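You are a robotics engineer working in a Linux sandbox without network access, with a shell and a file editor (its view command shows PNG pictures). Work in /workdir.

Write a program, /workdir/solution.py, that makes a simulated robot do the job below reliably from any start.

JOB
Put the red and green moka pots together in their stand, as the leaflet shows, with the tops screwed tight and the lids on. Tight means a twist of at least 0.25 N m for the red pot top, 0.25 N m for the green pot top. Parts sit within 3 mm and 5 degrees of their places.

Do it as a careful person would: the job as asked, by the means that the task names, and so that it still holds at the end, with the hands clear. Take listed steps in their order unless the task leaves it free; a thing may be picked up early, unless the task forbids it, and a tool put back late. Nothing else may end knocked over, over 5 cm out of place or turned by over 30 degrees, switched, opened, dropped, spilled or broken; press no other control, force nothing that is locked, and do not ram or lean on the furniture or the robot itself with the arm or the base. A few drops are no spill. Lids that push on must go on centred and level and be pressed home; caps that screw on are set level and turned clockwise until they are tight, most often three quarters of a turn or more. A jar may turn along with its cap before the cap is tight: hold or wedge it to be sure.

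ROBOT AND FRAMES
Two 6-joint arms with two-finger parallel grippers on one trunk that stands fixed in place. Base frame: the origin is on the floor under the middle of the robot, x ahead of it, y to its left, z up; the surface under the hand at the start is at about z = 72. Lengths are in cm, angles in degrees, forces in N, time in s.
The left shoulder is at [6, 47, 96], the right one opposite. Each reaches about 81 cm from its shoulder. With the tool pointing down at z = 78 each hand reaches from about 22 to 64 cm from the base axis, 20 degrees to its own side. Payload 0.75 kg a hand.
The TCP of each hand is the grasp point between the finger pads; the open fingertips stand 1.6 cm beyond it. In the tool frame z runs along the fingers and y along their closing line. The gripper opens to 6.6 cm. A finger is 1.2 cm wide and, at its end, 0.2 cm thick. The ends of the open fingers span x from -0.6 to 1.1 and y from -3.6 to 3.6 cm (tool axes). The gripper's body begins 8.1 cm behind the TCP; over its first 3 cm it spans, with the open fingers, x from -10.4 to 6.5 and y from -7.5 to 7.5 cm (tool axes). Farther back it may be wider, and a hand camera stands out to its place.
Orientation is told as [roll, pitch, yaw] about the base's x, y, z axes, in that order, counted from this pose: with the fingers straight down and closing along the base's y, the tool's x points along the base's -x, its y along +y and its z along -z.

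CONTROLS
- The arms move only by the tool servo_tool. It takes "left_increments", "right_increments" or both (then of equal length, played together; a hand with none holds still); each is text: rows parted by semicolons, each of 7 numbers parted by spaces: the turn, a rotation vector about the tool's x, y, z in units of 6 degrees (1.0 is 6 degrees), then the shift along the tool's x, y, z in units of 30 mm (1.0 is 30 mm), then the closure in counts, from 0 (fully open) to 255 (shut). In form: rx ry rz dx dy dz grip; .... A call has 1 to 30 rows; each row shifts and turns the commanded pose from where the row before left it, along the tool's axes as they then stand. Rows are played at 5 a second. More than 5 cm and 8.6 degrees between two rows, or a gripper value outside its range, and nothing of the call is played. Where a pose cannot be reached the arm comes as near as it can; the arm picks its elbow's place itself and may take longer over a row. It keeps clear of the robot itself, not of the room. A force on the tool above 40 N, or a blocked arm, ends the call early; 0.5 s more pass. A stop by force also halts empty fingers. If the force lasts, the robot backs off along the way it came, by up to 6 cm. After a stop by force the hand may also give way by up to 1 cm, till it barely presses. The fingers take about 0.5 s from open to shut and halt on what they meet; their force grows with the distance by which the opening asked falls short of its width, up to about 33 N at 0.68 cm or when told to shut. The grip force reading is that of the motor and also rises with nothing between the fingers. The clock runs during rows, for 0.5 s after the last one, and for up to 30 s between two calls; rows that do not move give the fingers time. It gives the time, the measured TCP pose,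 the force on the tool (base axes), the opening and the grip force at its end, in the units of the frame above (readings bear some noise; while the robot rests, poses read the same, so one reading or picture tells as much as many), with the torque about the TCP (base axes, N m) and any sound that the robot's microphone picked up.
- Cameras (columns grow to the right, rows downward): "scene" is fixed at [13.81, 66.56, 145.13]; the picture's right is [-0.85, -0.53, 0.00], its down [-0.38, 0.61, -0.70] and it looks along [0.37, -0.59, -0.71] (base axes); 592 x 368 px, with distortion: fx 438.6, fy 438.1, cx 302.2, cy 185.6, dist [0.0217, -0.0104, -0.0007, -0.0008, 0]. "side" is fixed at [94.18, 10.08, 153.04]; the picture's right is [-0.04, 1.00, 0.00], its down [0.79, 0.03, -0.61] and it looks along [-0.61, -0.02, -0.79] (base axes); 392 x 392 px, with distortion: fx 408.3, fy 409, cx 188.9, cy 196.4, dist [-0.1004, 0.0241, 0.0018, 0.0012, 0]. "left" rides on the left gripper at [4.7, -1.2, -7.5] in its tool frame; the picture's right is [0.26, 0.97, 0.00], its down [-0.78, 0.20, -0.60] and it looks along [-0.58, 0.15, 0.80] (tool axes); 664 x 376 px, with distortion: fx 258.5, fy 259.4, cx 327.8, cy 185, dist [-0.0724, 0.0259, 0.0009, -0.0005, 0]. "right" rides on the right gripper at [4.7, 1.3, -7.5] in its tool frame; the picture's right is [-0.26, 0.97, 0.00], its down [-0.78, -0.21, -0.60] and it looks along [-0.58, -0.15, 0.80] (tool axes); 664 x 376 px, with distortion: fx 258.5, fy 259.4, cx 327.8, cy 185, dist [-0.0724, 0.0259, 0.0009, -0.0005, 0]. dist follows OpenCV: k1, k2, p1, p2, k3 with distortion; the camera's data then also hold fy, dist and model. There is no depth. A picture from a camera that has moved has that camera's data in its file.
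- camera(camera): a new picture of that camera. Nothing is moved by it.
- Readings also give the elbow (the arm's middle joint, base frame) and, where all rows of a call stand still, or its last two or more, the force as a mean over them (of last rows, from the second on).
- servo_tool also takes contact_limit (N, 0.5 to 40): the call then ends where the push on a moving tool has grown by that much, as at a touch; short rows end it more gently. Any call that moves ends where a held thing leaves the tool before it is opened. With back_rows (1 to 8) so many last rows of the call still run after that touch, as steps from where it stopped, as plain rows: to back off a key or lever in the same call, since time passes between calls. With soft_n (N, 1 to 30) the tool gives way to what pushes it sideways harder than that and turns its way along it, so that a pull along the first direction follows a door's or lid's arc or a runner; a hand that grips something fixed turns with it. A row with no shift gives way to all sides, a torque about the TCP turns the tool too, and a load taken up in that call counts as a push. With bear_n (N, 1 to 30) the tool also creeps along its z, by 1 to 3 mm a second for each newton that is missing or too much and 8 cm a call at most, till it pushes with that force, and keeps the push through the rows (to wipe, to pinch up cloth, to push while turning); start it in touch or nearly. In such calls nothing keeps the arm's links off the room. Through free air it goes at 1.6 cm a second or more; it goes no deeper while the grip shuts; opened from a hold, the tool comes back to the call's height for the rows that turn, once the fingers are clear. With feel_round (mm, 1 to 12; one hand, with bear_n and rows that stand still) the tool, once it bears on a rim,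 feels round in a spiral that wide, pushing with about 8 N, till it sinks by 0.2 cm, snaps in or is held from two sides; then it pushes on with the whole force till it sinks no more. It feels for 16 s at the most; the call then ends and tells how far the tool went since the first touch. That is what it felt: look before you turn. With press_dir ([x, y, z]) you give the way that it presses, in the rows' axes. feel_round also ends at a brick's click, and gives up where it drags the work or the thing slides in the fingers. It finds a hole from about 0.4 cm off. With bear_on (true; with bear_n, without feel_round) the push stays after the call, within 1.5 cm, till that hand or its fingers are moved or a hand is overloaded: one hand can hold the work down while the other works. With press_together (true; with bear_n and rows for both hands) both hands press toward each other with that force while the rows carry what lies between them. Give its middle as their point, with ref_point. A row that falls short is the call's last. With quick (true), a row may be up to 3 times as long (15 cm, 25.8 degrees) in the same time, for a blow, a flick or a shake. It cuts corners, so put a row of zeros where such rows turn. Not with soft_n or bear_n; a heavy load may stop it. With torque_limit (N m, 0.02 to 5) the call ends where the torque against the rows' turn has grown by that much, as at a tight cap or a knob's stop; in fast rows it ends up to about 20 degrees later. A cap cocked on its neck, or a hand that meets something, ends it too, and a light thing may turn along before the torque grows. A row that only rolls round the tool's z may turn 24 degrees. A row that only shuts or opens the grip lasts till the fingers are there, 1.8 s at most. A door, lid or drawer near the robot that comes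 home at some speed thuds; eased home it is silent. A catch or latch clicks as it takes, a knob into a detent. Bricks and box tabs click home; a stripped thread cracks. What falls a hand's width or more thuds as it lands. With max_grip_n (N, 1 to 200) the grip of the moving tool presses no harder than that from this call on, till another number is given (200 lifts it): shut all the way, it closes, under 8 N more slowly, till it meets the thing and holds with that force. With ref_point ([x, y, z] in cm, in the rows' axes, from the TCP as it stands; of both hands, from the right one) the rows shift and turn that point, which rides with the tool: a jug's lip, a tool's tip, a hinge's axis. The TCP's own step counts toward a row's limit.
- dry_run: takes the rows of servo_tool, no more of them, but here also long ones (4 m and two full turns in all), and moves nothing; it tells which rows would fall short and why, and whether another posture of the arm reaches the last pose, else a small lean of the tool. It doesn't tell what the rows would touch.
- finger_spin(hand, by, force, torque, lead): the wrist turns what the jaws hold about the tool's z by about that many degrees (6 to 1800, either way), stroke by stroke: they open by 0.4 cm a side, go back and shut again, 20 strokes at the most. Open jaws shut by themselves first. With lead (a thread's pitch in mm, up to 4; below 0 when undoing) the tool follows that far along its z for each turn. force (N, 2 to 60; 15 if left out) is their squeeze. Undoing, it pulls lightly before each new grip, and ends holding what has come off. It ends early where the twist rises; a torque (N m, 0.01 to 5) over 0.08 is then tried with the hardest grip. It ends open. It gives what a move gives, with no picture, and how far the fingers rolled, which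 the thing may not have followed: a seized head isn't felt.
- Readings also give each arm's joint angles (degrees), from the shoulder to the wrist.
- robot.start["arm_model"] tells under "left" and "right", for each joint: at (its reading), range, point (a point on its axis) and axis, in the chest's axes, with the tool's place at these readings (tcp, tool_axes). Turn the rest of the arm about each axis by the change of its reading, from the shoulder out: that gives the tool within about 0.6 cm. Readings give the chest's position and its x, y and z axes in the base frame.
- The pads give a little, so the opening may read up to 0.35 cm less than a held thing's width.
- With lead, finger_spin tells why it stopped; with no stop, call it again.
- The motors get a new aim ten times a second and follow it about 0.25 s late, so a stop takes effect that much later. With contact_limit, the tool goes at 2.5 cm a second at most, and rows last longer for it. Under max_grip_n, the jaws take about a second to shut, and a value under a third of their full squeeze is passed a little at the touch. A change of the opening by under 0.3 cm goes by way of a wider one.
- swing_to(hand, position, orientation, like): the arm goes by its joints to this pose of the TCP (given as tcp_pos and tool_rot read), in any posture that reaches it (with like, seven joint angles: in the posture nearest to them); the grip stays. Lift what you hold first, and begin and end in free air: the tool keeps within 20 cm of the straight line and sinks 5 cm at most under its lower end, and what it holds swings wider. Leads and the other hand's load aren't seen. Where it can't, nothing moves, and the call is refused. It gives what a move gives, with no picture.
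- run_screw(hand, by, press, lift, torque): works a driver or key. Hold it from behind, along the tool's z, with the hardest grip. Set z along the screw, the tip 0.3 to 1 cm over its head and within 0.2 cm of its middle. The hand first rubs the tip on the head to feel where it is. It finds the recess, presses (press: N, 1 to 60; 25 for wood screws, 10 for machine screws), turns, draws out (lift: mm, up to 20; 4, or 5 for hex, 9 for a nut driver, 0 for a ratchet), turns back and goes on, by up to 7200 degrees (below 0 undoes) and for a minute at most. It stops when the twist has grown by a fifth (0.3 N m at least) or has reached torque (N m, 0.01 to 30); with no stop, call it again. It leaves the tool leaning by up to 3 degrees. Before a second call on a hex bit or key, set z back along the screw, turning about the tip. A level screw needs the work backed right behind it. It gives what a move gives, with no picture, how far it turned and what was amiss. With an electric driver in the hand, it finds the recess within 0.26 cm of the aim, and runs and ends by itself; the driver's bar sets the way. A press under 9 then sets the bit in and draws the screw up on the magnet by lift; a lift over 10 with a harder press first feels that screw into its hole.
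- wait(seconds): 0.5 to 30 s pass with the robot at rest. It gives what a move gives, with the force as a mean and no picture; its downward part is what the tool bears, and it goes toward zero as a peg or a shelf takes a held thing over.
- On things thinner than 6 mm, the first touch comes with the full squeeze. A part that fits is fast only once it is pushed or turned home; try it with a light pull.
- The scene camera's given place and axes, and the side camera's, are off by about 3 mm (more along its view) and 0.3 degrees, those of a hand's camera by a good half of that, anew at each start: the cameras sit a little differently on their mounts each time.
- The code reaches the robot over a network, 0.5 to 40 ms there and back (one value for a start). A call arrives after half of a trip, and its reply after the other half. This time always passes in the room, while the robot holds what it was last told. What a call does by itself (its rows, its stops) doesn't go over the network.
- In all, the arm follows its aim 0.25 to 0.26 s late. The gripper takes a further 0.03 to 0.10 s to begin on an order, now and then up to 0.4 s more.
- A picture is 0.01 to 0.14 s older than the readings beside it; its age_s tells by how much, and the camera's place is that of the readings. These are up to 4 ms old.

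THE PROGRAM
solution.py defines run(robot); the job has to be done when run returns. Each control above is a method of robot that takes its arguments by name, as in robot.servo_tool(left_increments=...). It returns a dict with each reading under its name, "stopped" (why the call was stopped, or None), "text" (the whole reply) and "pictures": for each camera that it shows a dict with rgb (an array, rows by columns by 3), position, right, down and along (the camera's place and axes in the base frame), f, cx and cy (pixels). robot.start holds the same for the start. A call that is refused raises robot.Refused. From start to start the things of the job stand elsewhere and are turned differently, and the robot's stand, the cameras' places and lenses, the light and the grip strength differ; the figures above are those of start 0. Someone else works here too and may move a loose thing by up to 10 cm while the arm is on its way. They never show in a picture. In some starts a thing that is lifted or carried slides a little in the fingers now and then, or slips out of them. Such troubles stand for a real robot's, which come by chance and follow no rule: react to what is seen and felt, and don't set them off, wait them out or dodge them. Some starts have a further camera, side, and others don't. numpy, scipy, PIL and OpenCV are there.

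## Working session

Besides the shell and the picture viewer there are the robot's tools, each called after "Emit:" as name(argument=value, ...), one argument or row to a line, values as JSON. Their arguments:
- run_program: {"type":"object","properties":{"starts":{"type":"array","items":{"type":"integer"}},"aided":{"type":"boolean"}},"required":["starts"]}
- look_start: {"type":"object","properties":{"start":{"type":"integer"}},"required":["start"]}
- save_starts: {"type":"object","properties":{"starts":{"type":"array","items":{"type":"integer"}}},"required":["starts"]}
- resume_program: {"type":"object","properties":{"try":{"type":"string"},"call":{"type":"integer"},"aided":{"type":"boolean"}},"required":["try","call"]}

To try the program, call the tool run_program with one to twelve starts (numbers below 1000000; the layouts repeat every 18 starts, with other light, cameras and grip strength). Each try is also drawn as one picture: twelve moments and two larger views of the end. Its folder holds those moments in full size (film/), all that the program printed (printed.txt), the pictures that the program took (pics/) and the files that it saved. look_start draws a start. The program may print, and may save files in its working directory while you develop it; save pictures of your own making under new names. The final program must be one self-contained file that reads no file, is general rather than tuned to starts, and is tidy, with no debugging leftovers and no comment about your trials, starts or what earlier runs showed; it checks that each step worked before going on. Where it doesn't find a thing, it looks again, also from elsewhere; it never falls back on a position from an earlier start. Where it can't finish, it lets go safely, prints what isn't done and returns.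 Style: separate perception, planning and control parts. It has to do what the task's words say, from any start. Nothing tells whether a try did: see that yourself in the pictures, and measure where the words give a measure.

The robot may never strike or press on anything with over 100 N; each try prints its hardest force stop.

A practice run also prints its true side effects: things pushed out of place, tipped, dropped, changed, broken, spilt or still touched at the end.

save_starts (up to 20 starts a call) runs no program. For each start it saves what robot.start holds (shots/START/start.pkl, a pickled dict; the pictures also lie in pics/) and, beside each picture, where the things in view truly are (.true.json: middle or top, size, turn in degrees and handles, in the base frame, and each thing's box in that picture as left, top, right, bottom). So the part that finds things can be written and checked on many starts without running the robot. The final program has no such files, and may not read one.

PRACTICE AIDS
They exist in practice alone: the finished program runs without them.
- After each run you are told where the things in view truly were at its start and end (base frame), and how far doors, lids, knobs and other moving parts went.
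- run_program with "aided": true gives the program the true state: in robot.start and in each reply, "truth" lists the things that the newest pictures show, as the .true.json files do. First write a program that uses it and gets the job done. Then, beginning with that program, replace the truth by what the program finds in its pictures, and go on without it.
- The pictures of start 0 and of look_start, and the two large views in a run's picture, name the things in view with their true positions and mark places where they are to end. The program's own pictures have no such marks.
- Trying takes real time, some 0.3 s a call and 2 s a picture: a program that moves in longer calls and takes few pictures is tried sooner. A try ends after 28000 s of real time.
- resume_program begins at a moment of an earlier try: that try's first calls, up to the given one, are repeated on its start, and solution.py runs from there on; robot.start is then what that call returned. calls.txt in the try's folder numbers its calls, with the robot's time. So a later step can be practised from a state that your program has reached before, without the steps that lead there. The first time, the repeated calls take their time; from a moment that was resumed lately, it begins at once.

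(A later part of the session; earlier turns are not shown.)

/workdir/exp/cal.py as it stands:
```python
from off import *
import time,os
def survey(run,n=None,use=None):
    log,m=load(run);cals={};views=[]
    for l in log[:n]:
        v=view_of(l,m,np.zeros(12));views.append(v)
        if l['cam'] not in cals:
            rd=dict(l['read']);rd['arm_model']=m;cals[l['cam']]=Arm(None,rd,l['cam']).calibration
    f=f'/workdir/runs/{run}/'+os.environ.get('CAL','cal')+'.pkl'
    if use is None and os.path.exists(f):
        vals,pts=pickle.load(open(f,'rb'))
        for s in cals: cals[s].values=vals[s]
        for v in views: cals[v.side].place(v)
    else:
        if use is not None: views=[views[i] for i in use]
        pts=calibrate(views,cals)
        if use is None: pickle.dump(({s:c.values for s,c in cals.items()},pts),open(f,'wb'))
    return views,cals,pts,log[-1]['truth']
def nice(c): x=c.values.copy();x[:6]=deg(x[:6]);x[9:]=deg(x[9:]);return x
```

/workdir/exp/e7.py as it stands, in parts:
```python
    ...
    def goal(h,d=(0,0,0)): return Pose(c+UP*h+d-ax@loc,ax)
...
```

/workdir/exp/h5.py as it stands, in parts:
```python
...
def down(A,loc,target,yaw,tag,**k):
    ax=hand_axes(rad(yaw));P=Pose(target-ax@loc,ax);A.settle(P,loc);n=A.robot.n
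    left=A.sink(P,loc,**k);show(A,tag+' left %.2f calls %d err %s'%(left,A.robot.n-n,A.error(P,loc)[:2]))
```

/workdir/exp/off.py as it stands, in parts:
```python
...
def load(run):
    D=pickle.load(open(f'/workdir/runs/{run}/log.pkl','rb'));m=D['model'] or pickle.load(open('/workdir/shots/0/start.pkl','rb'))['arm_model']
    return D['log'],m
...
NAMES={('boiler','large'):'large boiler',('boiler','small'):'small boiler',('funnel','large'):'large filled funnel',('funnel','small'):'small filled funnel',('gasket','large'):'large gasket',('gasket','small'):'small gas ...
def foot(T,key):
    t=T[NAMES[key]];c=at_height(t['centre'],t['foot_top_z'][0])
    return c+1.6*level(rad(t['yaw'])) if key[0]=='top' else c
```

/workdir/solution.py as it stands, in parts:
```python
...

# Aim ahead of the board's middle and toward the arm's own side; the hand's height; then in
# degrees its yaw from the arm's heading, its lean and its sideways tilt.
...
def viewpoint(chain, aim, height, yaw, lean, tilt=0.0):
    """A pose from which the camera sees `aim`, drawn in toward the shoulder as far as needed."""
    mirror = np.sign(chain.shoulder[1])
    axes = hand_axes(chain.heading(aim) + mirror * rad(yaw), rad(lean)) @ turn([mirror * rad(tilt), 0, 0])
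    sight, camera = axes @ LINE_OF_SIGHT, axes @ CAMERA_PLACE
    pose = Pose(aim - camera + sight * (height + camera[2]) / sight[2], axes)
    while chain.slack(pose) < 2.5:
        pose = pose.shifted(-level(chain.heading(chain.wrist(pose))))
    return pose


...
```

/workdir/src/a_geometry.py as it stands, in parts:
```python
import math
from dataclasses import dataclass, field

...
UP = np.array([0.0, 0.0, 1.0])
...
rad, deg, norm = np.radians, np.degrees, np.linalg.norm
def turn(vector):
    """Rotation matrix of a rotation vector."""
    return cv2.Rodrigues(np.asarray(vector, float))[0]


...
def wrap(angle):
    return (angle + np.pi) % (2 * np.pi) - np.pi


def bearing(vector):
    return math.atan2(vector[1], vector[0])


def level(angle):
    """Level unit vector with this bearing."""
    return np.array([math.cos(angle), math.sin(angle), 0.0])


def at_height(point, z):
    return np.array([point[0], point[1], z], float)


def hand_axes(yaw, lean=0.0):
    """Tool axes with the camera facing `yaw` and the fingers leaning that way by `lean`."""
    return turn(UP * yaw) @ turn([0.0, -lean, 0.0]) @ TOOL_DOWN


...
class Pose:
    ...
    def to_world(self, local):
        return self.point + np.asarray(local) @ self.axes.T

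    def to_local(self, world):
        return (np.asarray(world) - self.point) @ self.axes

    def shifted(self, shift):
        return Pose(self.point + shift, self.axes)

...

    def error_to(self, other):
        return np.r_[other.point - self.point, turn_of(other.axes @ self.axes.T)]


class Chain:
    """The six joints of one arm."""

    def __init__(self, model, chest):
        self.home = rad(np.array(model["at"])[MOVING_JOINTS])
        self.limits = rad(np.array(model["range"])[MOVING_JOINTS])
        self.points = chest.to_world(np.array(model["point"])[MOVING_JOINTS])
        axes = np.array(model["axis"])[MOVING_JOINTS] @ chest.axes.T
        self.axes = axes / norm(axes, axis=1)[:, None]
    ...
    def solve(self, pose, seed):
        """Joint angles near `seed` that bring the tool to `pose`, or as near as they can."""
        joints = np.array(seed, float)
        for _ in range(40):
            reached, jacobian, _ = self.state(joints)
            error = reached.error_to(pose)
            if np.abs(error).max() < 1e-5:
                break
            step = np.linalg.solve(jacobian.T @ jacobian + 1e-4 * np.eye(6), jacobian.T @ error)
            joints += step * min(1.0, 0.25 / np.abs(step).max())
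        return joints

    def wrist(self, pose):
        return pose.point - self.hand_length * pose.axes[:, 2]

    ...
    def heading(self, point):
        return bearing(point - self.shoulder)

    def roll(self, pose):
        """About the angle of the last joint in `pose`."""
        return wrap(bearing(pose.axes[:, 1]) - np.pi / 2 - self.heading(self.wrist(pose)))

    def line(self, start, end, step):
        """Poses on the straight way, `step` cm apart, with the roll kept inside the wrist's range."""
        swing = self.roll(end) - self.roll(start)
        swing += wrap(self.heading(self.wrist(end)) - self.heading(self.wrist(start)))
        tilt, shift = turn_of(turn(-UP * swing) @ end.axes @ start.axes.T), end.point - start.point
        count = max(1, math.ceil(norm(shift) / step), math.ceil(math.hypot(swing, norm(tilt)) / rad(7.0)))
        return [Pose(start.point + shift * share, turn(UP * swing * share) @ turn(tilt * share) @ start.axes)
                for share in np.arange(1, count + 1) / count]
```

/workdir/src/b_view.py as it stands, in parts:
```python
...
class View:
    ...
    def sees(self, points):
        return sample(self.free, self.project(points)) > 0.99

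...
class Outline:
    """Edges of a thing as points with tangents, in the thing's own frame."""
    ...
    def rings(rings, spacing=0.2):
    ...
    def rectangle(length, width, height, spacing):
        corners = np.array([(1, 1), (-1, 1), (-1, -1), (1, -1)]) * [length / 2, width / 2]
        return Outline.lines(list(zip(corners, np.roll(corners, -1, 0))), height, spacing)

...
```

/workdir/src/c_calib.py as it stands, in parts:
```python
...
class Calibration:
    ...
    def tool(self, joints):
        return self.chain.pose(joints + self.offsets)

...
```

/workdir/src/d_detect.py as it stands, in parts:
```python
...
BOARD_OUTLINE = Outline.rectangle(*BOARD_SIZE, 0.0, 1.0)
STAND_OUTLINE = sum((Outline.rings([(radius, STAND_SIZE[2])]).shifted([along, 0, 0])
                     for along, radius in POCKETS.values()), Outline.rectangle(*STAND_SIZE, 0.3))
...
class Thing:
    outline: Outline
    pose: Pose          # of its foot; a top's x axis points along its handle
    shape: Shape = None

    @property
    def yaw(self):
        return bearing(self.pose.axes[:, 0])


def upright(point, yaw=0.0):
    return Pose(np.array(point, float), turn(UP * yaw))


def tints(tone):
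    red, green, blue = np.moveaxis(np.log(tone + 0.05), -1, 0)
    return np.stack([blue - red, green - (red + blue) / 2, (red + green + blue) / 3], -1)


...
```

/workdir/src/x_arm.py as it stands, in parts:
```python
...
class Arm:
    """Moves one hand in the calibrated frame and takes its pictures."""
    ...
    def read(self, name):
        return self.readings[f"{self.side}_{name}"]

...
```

View /workdir/v/m.png

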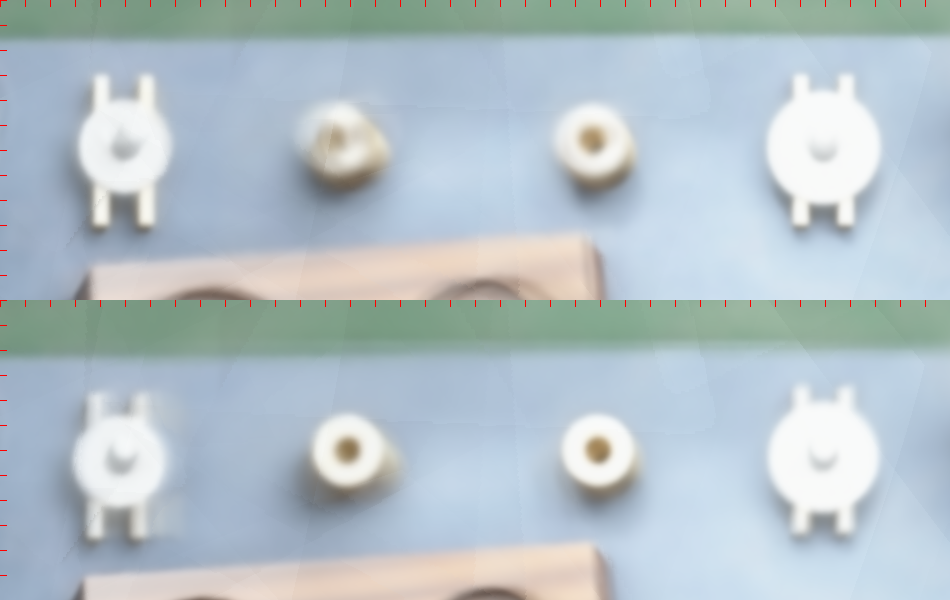

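```bash
cd /workdir; export OMP_NUM_THREADS=1 OPENBLAS_NUM_THREADS=1
cat > src/a2_things.py <<'E'
# ======================================================================================
# The things of the job
# ======================================================================================

SIZES = ("large", "small")  # the red pot and the green pot
KINDS = ("boiler", "funnel", "gasket", "plate", "top", "lid")  # in the leaflet's order


@dataclass(frozen=True)
class Shape:
    """A round part. Heights count from its foot."""
    kind: str
    size: str
    radius: float
    height: float
    rings: tuple        # radius and height of the edges that show from above
    seat: float         # height of its foot over the board when it has been set in its place
    held_width: float
    held_height: float  # where the pads touch it
    tip_height: float   # of the fingertips when they hold it
    squeeze: float      # N

    def __str__(self):
        return f"{self.size} {self.kind}"


def pot_shapes(size):
    neck, tall, top = (2.4, 6.2, 7.4) if size == "large" else (2.0, 5.4, 6.4)
    cup, rim = tall - 0.95, tall + 1.5
    return [
        Shape("boiler", size, neck + 0.6, tall, ((neck, tall), (neck - 0.23, tall)),
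              1.5, 2 * neck + 1.1, tall - 2.2, tall - 2.8, 20),
        Shape("funnel", size, neck, cup, ((neck, cup), (neck - 0.38, cup)),
              2.5, 2 * neck - 0.15, cup - 0.05, cup - 0.55, 12),
        Shape("gasket", size, neck + 0.25, 0.8, ((neck + 0.25, 0.8), (neck - 0.45, 0.55)),
              rim - 0.3, 2 * neck + 0.45, 0.5, 0.18, 12),
        Shape("plate", size, neck - 0.15, 1.2, ((neck - 0.15, 0.15),),
              rim + 0.3, 1.1, 0.85, 0.4, 12),
        Shape("top", size, neck + 0.7, top, ((neck + 0.7, top), (neck + 0.47, top), (0.42, top - 1.2)),
              rim - 0.85, 2 * neck + 1.3, top - 0.3, top - 2.4, 30),
        Shape("lid", size, neck + 0.7, 3.1, ((neck + 0.7, 0.8), (0.57, 3.1)),
              rim + top - 2.0, 1.5, 2.6, 1.8, 20)]


SHAPES = {(shape.kind, size): shape for size in SIZES for shape in pot_shapes(size)}
HANDLE_LENGTH = 3.2  # beyond a top's rim
THREAD_TRAVEL = 0.5  # how far a top sinks as it is screwed on

STAND_SIZE, POCKET_FLOOR = (21.0, 8.4, 2.4), 1.5
POCKETS = {"large": (-6.0, 3.07), "small": (6.0, 2.67)}  # place along the stand, radius

BOARD_SIZE = (54.0, 33.0)
HOLDERS = ((5.0, -11.5, 0.0), (-5.0, -11.5, 0.0))  # on the board, for the funnels
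RAILS = ((14.0, -11.5, 0.0), (-14.0, -11.5, 0.0))  # on the board, for the filter plates
HOLDER_RADIUS, HOLDER_HEIGHT, RAIL_HEIGHT = 1.5, 1.6, 0.7


E
python3 - <<'E'
p='/workdir/src/a_geometry.py';s=open(p).read()
s=s.replace('''    def error_to(self, other):''','''    def __matmul__(self, local):
        return Pose(self.to_world(local.point), self.axes @ local.axes)

    @property
    def inverse(self):
        return Pose(-self.point @ self.axes, self.axes.T)

    @property
    def yaw(self):
        return bearing(self.axes[:, 0])

    @property
    def tilt(self):
        return math.acos(min(1.0, abs(self.axes[2, 2])))

    def error_to(self, other):''')
s=s.replace('''class Chain:''','''def upright(point, yaw=0.0):
    return Pose(np.array(point, float), turn(UP * yaw))


class Chain:''')
s=s.replace('''            joints += step * min(1.0, 0.25 / np.abs(step).max())
''','''            joints = np.clip(joints + step * min(1.0, 0.25 / np.abs(step).max()), *self.limits.T)
''')
old=s[s.index("        return [Pose(start.point + shift * share, turn(UP * swing"):]
s=s.replace(old,'''        return [self.drawn_in(Pose(start.point + shift * share,
                                   turn(UP * swing * share) @ turn(tilt * share) @ start.axes), 0.5)
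                for share in np.arange(1, count + 1) / count]

    def drawn_in(self, pose, slack):
        """The pose, shifted toward the shoulder if the arm would have less slack than that."""
        offset = self.wrist(pose) - self.shoulder
        excess = norm(offset[:2]) - math.sqrt(max((self.span - slack) ** 2 - offset[2] ** 2, 0.0))
        return pose.shifted(-level(bearing(offset)) * max(excess, 0.0))


''')
s=s.replace('''def hand_axes(yaw, lean=0.0):''','''def hand_yaw(axes):
    """The bearing that the hand's camera faces."""
    return bearing(axes[:, 1]) - np.pi / 2


def hand_axes(yaw, lean=0.0):''')
s=s.replace("wrap(bearing(pose.axes[:, 1]) - np.pi / 2 - self.heading","wrap(hand_yaw(pose.axes) - self.heading")
open(p,'w').write(s)

p='/workdir/src/d_detect.py';s=open(p).read()
old=s[s.index("\n    @property\n    def yaw"):s.index("def tints(")]
s=s.replace(old,"\n\n")
open(p,'w').write(s)
E
sed -i 's/S\.yaw/S.pose.yaw/' exp/det.py
cat > src/p_plan.py <<'E'
# ======================================================================================
# Planning: what is where, and how the hands get there
# ======================================================================================

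OPEN_WIDTH, TIP_DEPTH = 6.6, 1.6
PAD = np.array([(x, 0.0, z) for x in np.linspace(-0.6, 0.7, 9) for z in np.linspace(-2.0, TIP_DEPTH, 25)])
LINE_OF_SIGHT = np.array([-0.35, 0.0, 0.94])  # the part of the picture that the fingers leave free
CAMERA_PLACE = np.array([4.7, 0.0, -7.5])
EASY_REACH = 56.5  # from the shoulder, for a hand that points straight down

# Aim ahead of the board's middle and toward the arm's own side; the hand's height; then in
# degrees its yaw from the arm's heading, its lean and its sideways tilt.
SURVEY = [(0, 16, 24, 0, -28, 0), (6, 16, 20, 55, -10, 12), (-4, 16, 24, 115, -15, 0),
          (-8, 4, 21, 60, -15, -15), (0, 0, 26, 0, -20, -10), (0, -14, 25, 0, -5, 0),
          (10, -4, 19, 15, 12, 15), (-6, 0, 20, -45, -5, 15), (-4, 14, 25, -120, -10, 10),
          (4, 16, 22, -60, -15, -15), (14, 16, 19, 0, 15, -12)]

# The lean in degrees that counts as one unit of trouble, and the trouble of setting a part down on the way.
EASY_LEAN = {"boiler": 12, "funnel": 14, "gasket": 11, "plate": 14, "top": 12, "lid": 16}
RELAY_COST = {"boiler": 4, "funnel": 12, "gasket": 3, "plate": 4, "top": 4, "lid": 3}


def hand_points(opening):
    """Points on the outside of the fingers, the gripper's body and its camera, in the tool frame."""
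    depths = (-6.0, -3.7, TIP_DEPTH)
    points = []
    for z in np.linspace(-6.0, TIP_DEPTH, 11):
        front, back, thick = (np.interp(z, depths, v) for v in ((-3.5, -2.9, -0.6), (1.9, 1.9, 0.9), (4, 2.6, 0.3)))
        points += [(x, sign * (opening / 2 + y), z) for x in np.linspace(front, back, 4)
                   for y in (0, thick) for sign in (1, -1)]
    points += [(x, y, -8.1) for x in np.linspace(-10.4, 6.5, 10) for y in np.linspace(-7.5, 7.5, 9)]
    points += [(x, y, -6.8) for x in (3.0, 5.0, 7.0) for y in np.linspace(-3.5, 3.5, 5)]
    return np.array(points)


def hull_points(shape):
    """Points round a part, in its own frame."""
    points = Outline.rings([(shape.radius, 0.0), (shape.radius, shape.rings[0][1]), (0.8, shape.height)], 0.8).points
    if shape.kind == "top":
        points = np.vstack([points, [(shape.radius + HANDLE_LENGTH, 0, z) for z in (2.0, shape.height)]])
    return points


def approach_opening(shape):
    return min(OPEN_WIDTH, shape.held_width + 1.5)


def hand_pose(shape, foot, yaw, lean):
    """Where the hand is when it holds the part that stands upright at `foot`."""
    axes = hand_axes(yaw, lean)
    pad = PAD @ axes.T
    height = shape.tip_height - pad[:, 2].min()
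    touching = np.abs(pad[:, 2] + height - shape.held_height) < 0.2
    return Pose(foot + at_height(-pad[touching].mean(0), height), axes)


class Obstacles:
    """Upright cylinders, each as x, y, radius and the height of its top."""

    def __init__(self, cylinders):
        self.cylinders = np.array(cylinders, float).reshape(-1, 4)

    def clearance(self, points):
        x, y, radius, top = self.cylinders[self.cylinders[:, 3] > points[:, 2].min() - 4].T
        gaps = np.maximum(np.hypot(points[:, :1] - x, points[:, 1:2] - y) - radius, points[:, 2:] - top)
        return gaps.min(initial=4.0)

    def headroom(self, points, aside):
        """How far the points are above whatever is under them or within `aside`."""
        x, y, radius, top = self.cylinders.T
        near = np.hypot(points[:, :1] - x, points[:, 1:2] - y) < radius + aside
        return (points[:, 2:] - top)[near].min(initial=np.inf)


class Bench:
    """What is known about the things."""

    def __init__(self, board, stand, parts):
        self.board, self.stand, self.parts, self.placed = board, stand, parts, set()
        self.floor = board.pose.point[2]

    def stack(self, size):
        """The parts of a pot that are in their places, from the bottom up."""
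        return [self.parts[SHAPES[kind, size]] for kind in KINDS if SHAPES[kind, size] in self.placed]

    def axis(self, size):
        stack = self.stack(size)
        return stack[0].pose.point if stack else self.stand.pose.to_world([POCKETS[size][0], 0, 0])

    def seat(self, shape):
        return at_height(self.axis(shape.size), self.floor + shape.seat)

    def move_stack(self, size, shift):
        for part in self.stack(size):
            part.pose = part.pose.shifted(at_height(shift, 0.0))

    def move_stand(self, pose):
        for shape in self.placed:
            self.parts[shape].pose = pose @ self.stand.pose.inverse @ self.parts[shape].pose
        self.stand.pose = pose

    def obstacles(self, without=()):
        cylinders = []

        def add(pose, places, radius, height):
            cylinders.extend((x, y, radius, z + height) for x, y, z in pose.to_world(np.array(places, float)))

        add(self.board.pose, HOLDERS, HOLDER_RADIUS, HOLDER_HEIGHT)
        add(self.board.pose, [np.add(rail, (0, y, 0)) for rail in RAILS for y in (-2, 0, 2)], 1.4, RAIL_HEIGHT)
        if self.stand not in without:
            add(self.stand.pose, [(x, y, 0) for x in np.linspace(-9.3, 9.3, 11) for y in (-3, 0, 3)], 1.45, STAND_SIZE[2])
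        for shape, part in self.parts.items():
            if part not in without:
                add(part.pose, [(0, 0, 0)], shape.radius, shape.height)
                if shape.kind == "top":
                    add(part.pose, [(shape.radius + x, 0, 0) for x in (0.7, 1.7, 2.7)], 0.7, shape.height - 0.4)
        return Obstacles(cylinders)

    def free_spots(self, part):
        """Places on the board where a part can be set down."""
        obstacles = self.obstacles([part])
        room = part.shape.radius + (HANDLE_LENGTH + 0.7 if part.shape.kind == "top" else 1.5)
        x, y, radius, _ = obstacles.cylinders.T
        spots = self.board.pose.to_world([(x, y, 0.0) for x in range(-22, 23, 2) for y in range(-12, 13, 2)])
        return [spot for spot in spots if (np.hypot(spot[0] - x, spot[1] - y) - radius).min() > room]


@dataclass
class Move:
    """How one hand takes a part and sets it down."""
    cost: float
    side: str
    lean: float
    pick_yaw: float
    place_yaw: float
    spot: np.ndarray = None  # where it is set down on the way, if it can't go straight to its seat


class Planner:
    def __init__(self, chains, bench):
        self.chains, self.bench = chains, bench

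    def best_yaw(self, side, shape, foot, lean, obstacles, handle=None):
        """The cost and the yaw of the best way to have the hand at a part that stands at `foot`."""
        chain, points, best = self.chains[side], hand_points(approach_opening(shape)), (np.inf, 0.0)
        for offset in sorted(range(-140, 141, 10), key=abs):
            yaw = chain.heading(foot) + rad(offset)
            cost = (offset / 90) ** 2 * (1 + (lean / rad(15)) ** 2)
            if handle is not None:
                askew = abs(wrap(2 * (yaw - handle))) / 2
                cost += (askew / rad(35)) ** 2 if askew < rad(45) else np.inf
            if cost >= best[0]:
                continue
            pose = hand_pose(shape, foot, yaw, lean)
            slack = min(chain.slack(pose), chain.slack(pose.shifted(UP * 10)) + 0.5)
            if slack > 1.3:
                clearance = obstacles.clearance(pose.to_world(points))
                if clearance > 0.2:
                    cost += 0.6 * max(0.0, 3.0 - slack) ** 2 + 3.0 * max(0.0, 1.3 - clearance) ** 2
                    best = min(best, (cost, yaw))
        return best

    def direct_move(self, part, start, end):
        """The best move of a part from the pose `start` to the point `end` by one hand."""
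        shape, bench = part.shape, self.bench
        obstacles = bench.obstacles([part, *bench.stack(shape.size)])
        handle = start.yaw if shape.kind == "top" and start is part.pose else None
        best = Move(np.inf, "", 0.0, 0.0, 0.0)
        for lean in range(0, 46, 3):
            for side in self.chains:
                cost = (lean / EASY_LEAN[shape.kind]) ** 2
                if cost < best.cost:
                    pick, pick_yaw = self.best_yaw(side, shape, start.point, rad(lean), obstacles, handle)
                    place, place_yaw = self.best_yaw(side, shape, end, rad(lean), obstacles)
                    if cost + pick + place < best.cost:
                        best = Move(cost + pick + place, side, rad(lean), pick_yaw, place_yaw)
        return best

    def lean_cost(self, shape, start, end):
        """A quick guess at the cost of a direct move, from the distances alone."""
        distance = min(max(norm((point - chain.shoulder)[:2]) for point in (start, end))
                       for chain in self.chains.values())
        return (deg(math.asin(np.clip((distance - EASY_REACH) / 20, 0, 1))) / EASY_LEAN[shape.kind]) ** 2

    def move(self, part):
        """The next move that brings a part toward its seat, or None."""
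        shape, seat = part.shape, self.bench.seat(part.shape)
        best, extra = self.direct_move(part, part.pose, seat), RELAY_COST[shape.kind]
        if best.cost > extra:
            spots = sorted(self.bench.free_spots(part), key=lambda spot: self.lean_cost(shape, part.pose.point, spot)
                           + self.lean_cost(shape, spot, seat))
            for spot in spots[:12]:
                first = self.direct_move(part, part.pose, spot)
                cost = extra + first.cost + self.direct_move(part, upright(spot), seat).cost
                if cost < best.cost:
                    best = replace(first, cost=cost, spot=spot)
        return best if np.isfinite(best.cost) else None

    def screwing_side(self, point):
        """The arm whose shoulder is nearest to a point, and how far that is."""
        distance, side = min((norm((point - chain.shoulder)[:2]), side) for side, chain in self.chains.items())
        return side, distance

    def stand_shift(self, home):
        """The shift of the empty stand that brings it within easy reach, keeping it near `home`."""
        bench = self.bench
        obstacles = bench.obstacles([bench.stand])
        edge = bench.stand.pose.to_world(Outline.rectangle(*STAND_SIZE[:2], -1.0, 1.0).points)
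        room = min(0.8, obstacles.clearance(edge) - 0.1)

        def cost(shift):
            distances = [self.screwing_side(bench.axis(size) + shift)[1] for size in SIZES]
            moves = [min(self.lean_cost(shape, part.pose.point, bench.axis(shape.size) + shift), RELAY_COST[shape.kind] + 1)
                     for shape, part in bench.parts.items()]
            astray = min(norm(shift), norm((bench.stand.pose.point + shift - home)[:2]))
            return (sum(2 * max(0.0, distance - EASY_REACH) ** 2 for distance in distances) + 0.5 * sum(moves)
                    + 2.0 * shift.any() + 0.2 * norm(shift) + 20 * max(0.0, astray - 4.0))

        ticks = np.arange(-10, 10.1, 0.5)
        for shift in sorted((np.array([x, y, 0.0]) for x in ticks for y in ticks), key=cost):
            if all(obstacles.clearance(edge + shift * share) >= room for share in np.linspace(0, 1, 8)):
                return shift
        return np.zeros(3)

    def stand_grip(self, shift):
        """The side, pose and width of a pinch on the wall of one of the stand's pockets, or None."""
        stand, obstacles, options = self.bench.stand.pose, self.bench.obstacles([self.bench.stand]), []
        for along, radius in POCKETS.values():
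            for outward, extent in (((0, 1, 0), STAND_SIZE[1] / 2), ((0, -1, 0), STAND_SIZE[1] / 2),
                                    ((np.sign(along), 0, 0), STAND_SIZE[0] / 2 - abs(along))):
                wall = stand.to_world(np.multiply(outward, (radius + extent) / 2) + [along, 0, POCKET_FLOOR + 0.25])
                for (side, chain), flip in itertools.product(self.chains.items(), (1, -1)):
                    axes = hand_axes(bearing(stand.axes @ outward) + flip * np.pi / 2)
                    poses = [Pose(wall + UP * TIP_DEPTH + shift * share, axes) for share in (0, 0.5, 1)]
                    clearance = min(obstacles.clearance(pose.to_world(hand_points(3.5))) for pose in poses)
                    slack = min(chain.slack(pose.shifted(UP * 8)) for pose in poses)
                    if clearance > 0.5 and slack > 1.0 and abs(chain.roll(poses[0])) < rad(150):
                        merit = min(clearance, 2) + 0.3 * min(slack, 5) - 0.3 * abs(chain.roll(poses[0]))
                        options.append((merit, side, poses[0], extent - radius))
        return max(options, key=lambda option: option[0])[1:] if options else None

    def travel_height(self, side, start, end, points, without=()):
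        """How high the TCP must be for these points of the tool frame to get from `start` over `end`."""
        obstacles, height = self.bench.obstacles(without), min(start.point[2], end.point[2])
        way = self.chains[side].line(*(Pose(at_height(pose.point, height), pose.axes) for pose in (start, end)), 1.5)
        swept = np.vstack([pose.to_world(points) for pose in way])
        return height + 2.0 - min(obstacles.headroom(swept, 1.5), swept[:, 2].min() - self.bench.floor)

    def peek_pose(self, side, goal, view, target):
        """A pose near `goal` from which the camera sees the target's points past what the hand holds."""
        chain, options = self.chains[side], []
        for back, aside in itertools.product((-3, -1.5, 0, 1.5), (-8, -6.5, -5, 0, 5, 6.5, 8)):
            shift = aside * goal.axes[:, 1] - back * level(hand_yaw(goal.axes))
            pose = goal.shifted(shift)
            if chain.slack(pose) > 0.8:
                seen = view.sees(view.tool.to_world(pose.to_local(target))).mean()
                options.append((seen - 0.02 * norm(shift), pose))
        return max(options, key=lambda option: option[0])[1] if options else goal


def viewpoint(chain, aim, height, yaw, lean, tilt=0.0):
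    """A pose from which the camera sees `aim`, drawn in toward the shoulder as far as needed."""
    mirror = np.sign(chain.shoulder[1])
    axes = hand_axes(chain.heading(aim) + mirror * rad(yaw), rad(lean)) @ turn([mirror * rad(tilt), 0, 0])
    sight, camera = axes @ LINE_OF_SIGHT, axes @ CAMERA_PLACE
    return chain.drawn_in(Pose(aim - camera + sight * (height + camera[2]) / sight[2], axes), 2.5)


def survey_poses(chain, middle):
    mirror = np.sign(chain.shoulder[1])
    return [viewpoint(chain, middle + [ahead, mirror * aside, 0], *rest) for ahead, aside, *rest in SURVEY]


def parking_pose(chain):
    return Pose(chain.shoulder + [24.0, 0.0, 4.0], hand_axes(0.0))


E
sed -i 's/^import math$/import itertools\nimport math/; s/from dataclasses import dataclass, field/from dataclasses import dataclass, replace/' src/a_geometry.py; sed -i '/^OPEN_WIDTH = 6.6/d' src/x_arm.py
cat > exp/plan.py <<'E'
from off import *
import time
ALL=pickle.load(open('/workdir/shots/all.pkl','rb'))
def bench_of(T):
    b=T['moka parts board'];B=Thing(BOARD_OUTLINE,upright(at_height(b['centre'],73.2),rad(b['yaw']+180)));t=T['pot stand'];S=Thing(STAND_OUTLINE,upright(at_height(t['centre'],73.2),rad(t['yaw'])))
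    return Bench(B,S,{sh:Thing(Outline.rings(sh.rings),upright(foot(T,k),rad(T[NAMES[k]]['yaw']+180)),sh) for k,sh in SHAPES.items()})
st=pickle.load(open('/workdir/shots/0/start.pkl','rb'));CH={s:Arm(None,st,s).chain for s in('left','right')}
def simulate(b):
    P=Planner(CH,b);out=[];sh=P.stand_shift(b.stand.pose.point)
    if sh.any():
        g=P.stand_grip(sh);out.append('drag%s%s'%(sh[:2],g and g[0][0]+'%.1f'%g[2]))
        if g: b.move_stand(b.stand.pose.shifted(sh))
    out.append('screw %s'%['%s%.0f'%(x[0][0],x[1]) for x in(P.screwing_side(b.axis(z)) for z in SIZES)])
    for kind in KINDS:
        for z in SIZES:
            s=SHAPES[kind,z];part=b.parts[s];txt=''
            for _ in range(3):
                m=P.move(part)
                if m is None: txt+='FAIL';break
                txt+='%s%d'%(m.side[0].upper(),round(deg(m.lean)))
                if m.spot is None: break
                part.pose=upright(m.spot,part.pose.yaw+m.place_yaw-m.pick_yaw);txt+='>'
            if m and m.cost>3: txt+='(%.0f)'%m.cost
            part.pose=upright(b.seat(s),b.stand.pose.yaw+np.pi);b.placed.add(s);out.append((kind[:2]+':' if z=='large' else '')+txt)
    return ' '.join(out)
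if __name__=='__main__':
    for k in map(int,sys.argv[1:]):
        t=time.time();print(k,simulate(bench_of(ALL[k])),'%.0fs'%(time.time()-t))
E
python3 exp/plan.py 0 1 2 3 4 5 6 7 8 > /tmp/a.txt 2>&1 & python3 exp/plan.py 9 10 11 12 13 14 15 16 17 > /tmp/b.txt 2>&1; wait; cat /tmp/a.txt /tmp/b.txt
```

```text
0 drag[-3.5  0. ]l1.4 screw ['l48', 'l56'] bo:L0 L6 fu:L0 R12 ga:L0 L3 pl:L0 R21(5) to:L0 R18 li:L0 R18 6s
1 drag[-4.  0.]l1.4 screw ['l48', 'l57'] bo:L0 L0 fu:R33(6) L9 ga:L0 L15 pl:L0 R15(4) to:L0 R12 li:L0 R15 7s
2 drag[-3.5  1.5]r1.4 screw ['r52', 'l54'] bo:L18 R15 fu:R21 L21 ga:L18 L0 pl:L18(5) R15(4) to:L24(4) R18(3) li:L24 R21 15s
3 screw ['l44', 'l53'] bo:L0 L0 fu:L6 L0 ga:R6>L0 L0 pl:L0 R21(5) to:L0 R21(4) li:L0 L12 7s
4 screw ['l45', 'l54'] bo:L0 R15 fu:L12 L0 ga:L0 L0 pl:L0 R18(5) to:L0 L15 li:L0 L9 6s
5 drag[-2.  3.]l1.4 screw ['l49', 'l57'] bo:L0 L9 fu:R45(11) L15 ga:L0 L3 pl:L0 R18(5) to:L0 R21(4) li:L0 R24 6s
6 drag[-3.5  0. ]l1.4 screw ['l47', 'l57'] bo:L0 L3 fu:L30(5) L15 ga:L0 L3 pl:L0 R15(4) to:L0 R12 li:L0 R15 3s
7 drag[-2.5  1.5]l1.5 screw ['l49', 'l57'] bo:L0 R12 fu:L12 L3 ga:L0 L3 pl:L0 R18(4) to:L0 R18(4) li:L0 L18 7s
8 drag[-2.  3.]l1.4 screw ['l49', 'l57'] bo:L0 L0 fu:L27(4) L12 ga:L0 R0>L3 pl:L0 R21(6) to:L0 R0>L6 li:L0 R27 8s
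9 drag[-3.  -2.5]l1.4 screw ['l48', 'l57'] bo:L0 L0 fu:L15 R15 ga:L0 L3 pl:L0 R24(8) to:L0 R18(3) li:L0 L15 6s
10 screw ['l46', 'l55'] bo:L0 L0 fu:L12 L0 ga:L0 L0 pl:L0 R18(5) to:L0 R21(4) li:L0 L15 5s
11 screw ['l46', 'l53'] bo:L0 L0 fu:L12 L9 ga:L0 L0 pl:L0 L24(6) to:L0 L21(4) li:L0 L9 8s
12 drag[-3.5  1. ]l1.1 screw ['l48', 'l56'] bo:L0 L0 fu:L12 L3 ga:R0>L0 L3 pl:L0 R15(4) to:L0 R12 li:L0 R15 6s
13 screw ['l45', 'l53'] bo:L0 L0 fu:L12 R18 ga:L0 L0 pl:L0 R21(5) to:L0 L15 li:L0 L12 5s
14 drag[-1.5  1. ]l1.5 screw ['l56', 'l49'] bo:L0 L0 fu:L3 L0 ga:L3 L0 pl:L3 L33(11) to:L6 R18>L0 li:L9 L9 11s
15 screw ['l42', 'l50'] bo:L0 L0 fu:L0 L0 ga:L0 L0 pl:L0 L15(4) to:L0 R9>L0 li:L0 L0 7s
16 screw ['l39', 'l46'] bo:L0 L0 fu:L0 L0 ga:L0 L0 pl:L0 L6 to:L0 L0 li:L0 L0 2s
17 drag[-3.5  1.5]l1.1 screw ['l48', 'l57'] bo:L0 L9 fu:R39(8) L3 ga:L0 L3 pl:L0 R15(4) to:L0 R15 li:L0 R18 7s
```

```bash
cd /workdir; ls; cat src/ORDER; wc -l src/*; cat src/a_geometry.py src/a2_things.py
```

```text
build.sh
exp
mont.py
pics
runs
shots
solution.py
src
start0
v
src/a_geometry.py src/a2_things.py src/b_view.py src/c_calib.py src/d_detect.py src/p_plan.py src/x_arm.py
    1 src/ORDER
   57 src/a2_things.py
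  176 src/a_geometry.py
  211 src/b_view.py
  171 src/c_calib.py
  208 src/d_detect.py
  277 src/p_plan.py
  157 src/x_arm.py
 1258 total
import itertools
import math
from dataclasses import dataclass, replace

import cv2
import numpy as np
from scipy import ndimage, sparse
from scipy.optimize import linear_sum_assignment
from scipy.sparse import csgraph
from scipy.spatial.transform import Rotation

# ======================================================================================
# Geometry and kinematics (cm and radians, unless a name or comment says degrees)
# ======================================================================================

UP = np.array([0.0, 0.0, 1.0])
TOOL_DOWN = np.diag([-1.0, 1.0, -1.0])
MOVING_JOINTS = [0, 1, 3, 4, 5, 6]
rad, deg, norm = np.radians, np.degrees, np.linalg.norm


def turn(vector):
    """Rotation matrix of a rotation vector."""
    return cv2.Rodrigues(np.asarray(vector, float))[0]


def turn_of(matrix):
    """Rotation vector of a rotation matrix."""
    return Rotation.from_matrix(matrix).as_rotvec()


def nearest_rotation(matrix):
    left, _, right = np.linalg.svd(matrix)
    return left @ right


def wrap(angle):
    return (angle + np.pi) % (2 * np.pi) - np.pi


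def bearing(vector):
    return math.atan2(vector[1], vector[0])


def level(angle):
    """Level unit vector with this bearing."""
    return np.array([math.cos(angle), math.sin(angle), 0.0])


def at_height(point, z):
    return np.array([point[0], point[1], z], float)


def hand_yaw(axes):
    """The bearing that the hand's camera faces."""
    return bearing(axes[:, 1]) - np.pi / 2


def hand_axes(yaw, lean=0.0):
    """Tool axes with the camera facing `yaw` and the fingers leaning that way by `lean`."""
    return turn(UP * yaw) @ turn([0.0, -lean, 0.0]) @ TOOL_DOWN


@dataclass
class Pose:
    point: np.ndarray
    axes: np.ndarray

    def to_world(self, local):
        return self.point + np.asarray(local) @ self.axes.T

    def to_local(self, world):
        return (np.asarray(world) - self.point) @ self.axes

    def shifted(self, shift):
        return Pose(self.point + shift, self.axes)

    def turned(self, vector, about):
        rotation = turn(vector)
        return Pose(about + rotation @ (self.point - about), rotation @ self.axes)

    def __matmul__(self, local):
        return Pose(self.to_world(local.point), self.axes @ local.axes)

    @property
    def inverse(self):
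        return Pose(-self.point @ self.axes, self.axes.T)

    @property
    def yaw(self):
        return bearing(self.axes[:, 0])

    @property
    def tilt(self):
        return math.acos(min(1.0, abs(self.axes[2, 2])))

    def error_to(self, other):
        return np.r_[other.point - self.point, turn_of(other.axes @ self.axes.T)]


def upright(point, yaw=0.0):
    return Pose(np.array(point, float), turn(UP * yaw))


class Chain:
    """The six joints of one arm."""

    def __init__(self, model, chest):
        self.home = rad(np.array(model["at"])[MOVING_JOINTS])
        self.limits = rad(np.array(model["range"])[MOVING_JOINTS])
        self.points = chest.to_world(np.array(model["point"])[MOVING_JOINTS])
        axes = np.array(model["axis"])[MOVING_JOINTS] @ chest.axes.T
        self.axes = axes / norm(axes, axis=1)[:, None]
        tool_axes = nearest_rotation(chest.axes @ np.array(model["tool_axes"]).T)
        self.tool = Pose(chest.to_world(model["tcp"]), tool_axes)
        self.shoulder, elbow, wrist = self.points[[1, 2, 4]]
        self.span = norm(elbow - self.shoulder) + norm(wrist - elbow)
        self.hand_length = norm(self.tool.point - wrist)

    def state(self, joints):
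        """Tool pose, Jacobian and a point on each joint's axis."""
        rotation, shift = np.eye(3), np.zeros(3)
        axes, points = np.zeros((6, 3)), np.zeros((6, 3))
        for i in range(6):
            axes[i], points[i] = rotation @ self.axes[i], rotation @ self.points[i] + shift
            rotation = rotation @ turn(self.axes[i] * (joints[i] - self.home[i]))
            shift = points[i] - rotation @ self.points[i]
        pose = Pose(rotation @ self.tool.point + shift, rotation @ self.tool.axes)
        return pose, np.vstack([np.cross(axes, pose.point - points).T, axes.T]), points

    def pose(self, joints):
        return self.state(joints)[0]

    def solve(self, pose, seed):
        """Joint angles near `seed` that bring the tool to `pose`, or as near as they can."""
        joints = np.array(seed, float)
        for _ in range(40):
            reached, jacobian, _ = self.state(joints)
            error = reached.error_to(pose)
            if np.abs(error).max() < 1e-5:
                break
            step = np.linalg.solve(jacobian.T @ jacobian + 1e-4 * np.eye(6), jacobian.T @ error)
            joints = np.clip(joints + step * min(1.0, 0.25 / np.abs(step).max()), *self.limits.T)
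        return joints

    def wrist(self, pose):
        return pose.point - self.hand_length * pose.axes[:, 2]

    def slack(self, pose):
        """How much farther the arm could stretch with the hand turned as in `pose`."""
        return self.span - norm(self.wrist(pose) - self.shoulder)

    def heading(self, point):
        return bearing(point - self.shoulder)

    def roll(self, pose):
        """About the angle of the last joint in `pose`."""
        return wrap(hand_yaw(pose.axes) - self.heading(self.wrist(pose)))

    def line(self, start, end, step):
        """Poses on the straight way, `step` cm apart, with the roll kept inside the wrist's range."""
        swing = self.roll(end) - self.roll(start)
        swing += wrap(self.heading(self.wrist(end)) - self.heading(self.wrist(start)))
        tilt, shift = turn_of(turn(-UP * swing) @ end.axes @ start.axes.T), end.point - start.point
        count = max(1, math.ceil(norm(shift) / step), math.ceil(math.hypot(swing, norm(tilt)) / rad(7.0)))
        return [self.drawn_in(Pose(start.point + shift * share,
                                   turn(UP * swing * share) @ turn(tilt * share) @ start.axes), 0.5)
                for share in np.arange(1, count + 1) / count]

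    def drawn_in(self, pose, slack):
        """The pose, shifted toward the shoulder if the arm would have less slack than that."""
        offset = self.wrist(pose) - self.shoulder
        excess = norm(offset[:2]) - math.sqrt(max((self.span - slack) ** 2 - offset[2] ** 2, 0.0))
        return pose.shifted(-level(bearing(offset)) * max(excess, 0.0))


# ======================================================================================
# The things of the job
# ======================================================================================

SIZES = ("large", "small")  # the red pot and the green pot
KINDS = ("boiler", "funnel", "gasket", "plate", "top", "lid")  # in the leaflet's order


@dataclass(frozen=True)
class Shape:
    """A round part. Heights count from its foot."""
    kind: str
    size: str
    radius: float
    height: float
    rings: tuple        # radius and height of the edges that show from above
    seat: float         # height of its foot over the board when it has been set in its place
    held_width: float
    held_height: float  # where the pads touch it
    tip_height: float   # of the fingertips when they hold it
    squeeze: float      # N

    def __str__(self):
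        return f"{self.size} {self.kind}"


def pot_shapes(size):
    neck, tall, top = (2.4, 6.2, 7.4) if size == "large" else (2.0, 5.4, 6.4)
    cup, rim = tall - 0.95, tall + 1.5
    return [
        Shape("boiler", size, neck + 0.6, tall, ((neck, tall), (neck - 0.23, tall)),
              1.5, 2 * neck + 1.1, tall - 2.2, tall - 2.8, 20),
        Shape("funnel", size, neck, cup, ((neck, cup), (neck - 0.38, cup)),
              2.5, 2 * neck - 0.15, cup - 0.05, cup - 0.55, 12),
        Shape("gasket", size, neck + 0.25, 0.8, ((neck + 0.25, 0.8), (neck - 0.45, 0.55)),
              rim - 0.3, 2 * neck + 0.45, 0.5, 0.18, 12),
        Shape("plate", size, neck - 0.15, 1.2, ((neck - 0.15, 0.15),),
              rim + 0.3, 1.1, 0.85, 0.4, 12),
        Shape("top", size, neck + 0.7, top, ((neck + 0.7, top), (neck + 0.47, top), (0.42, top - 1.2)),
              rim - 0.85, 2 * neck + 1.3, top - 0.3, top - 2.4, 30),
        Shape("lid", size, neck + 0.7, 3.1, ((neck + 0.7, 0.8), (0.57, 3.1)),
              rim + top - 2.0, 1.5, 2.6, 1.8, 20)]


SHAPES = {(shape.kind, size): shape for size in SIZES for shape in pot_shapes(size)}
HANDLE_LENGTH = 3.2  # beyond a top's rim
THREAD_TRAVEL = 0.5  # how far a top sinks as it is screwed on

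STAND_SIZE, POCKET_FLOOR = (21.0, 8.4, 2.4), 1.5
POCKETS = {"large": (-6.0, 3.07), "small": (6.0, 2.67)}  # place along the stand, radius

BOARD_SIZE = (54.0, 33.0)
HOLDERS = ((5.0, -11.5, 0.0), (-5.0, -11.5, 0.0))  # on the board, for the funnels
RAILS = ((14.0, -11.5, 0.0), (-14.0, -11.5, 0.0))  # on the board, for the filter plates
HOLDER_RADIUS, HOLDER_HEIGHT, RAIL_HEIGHT = 1.5, 1.6, 0.7
```

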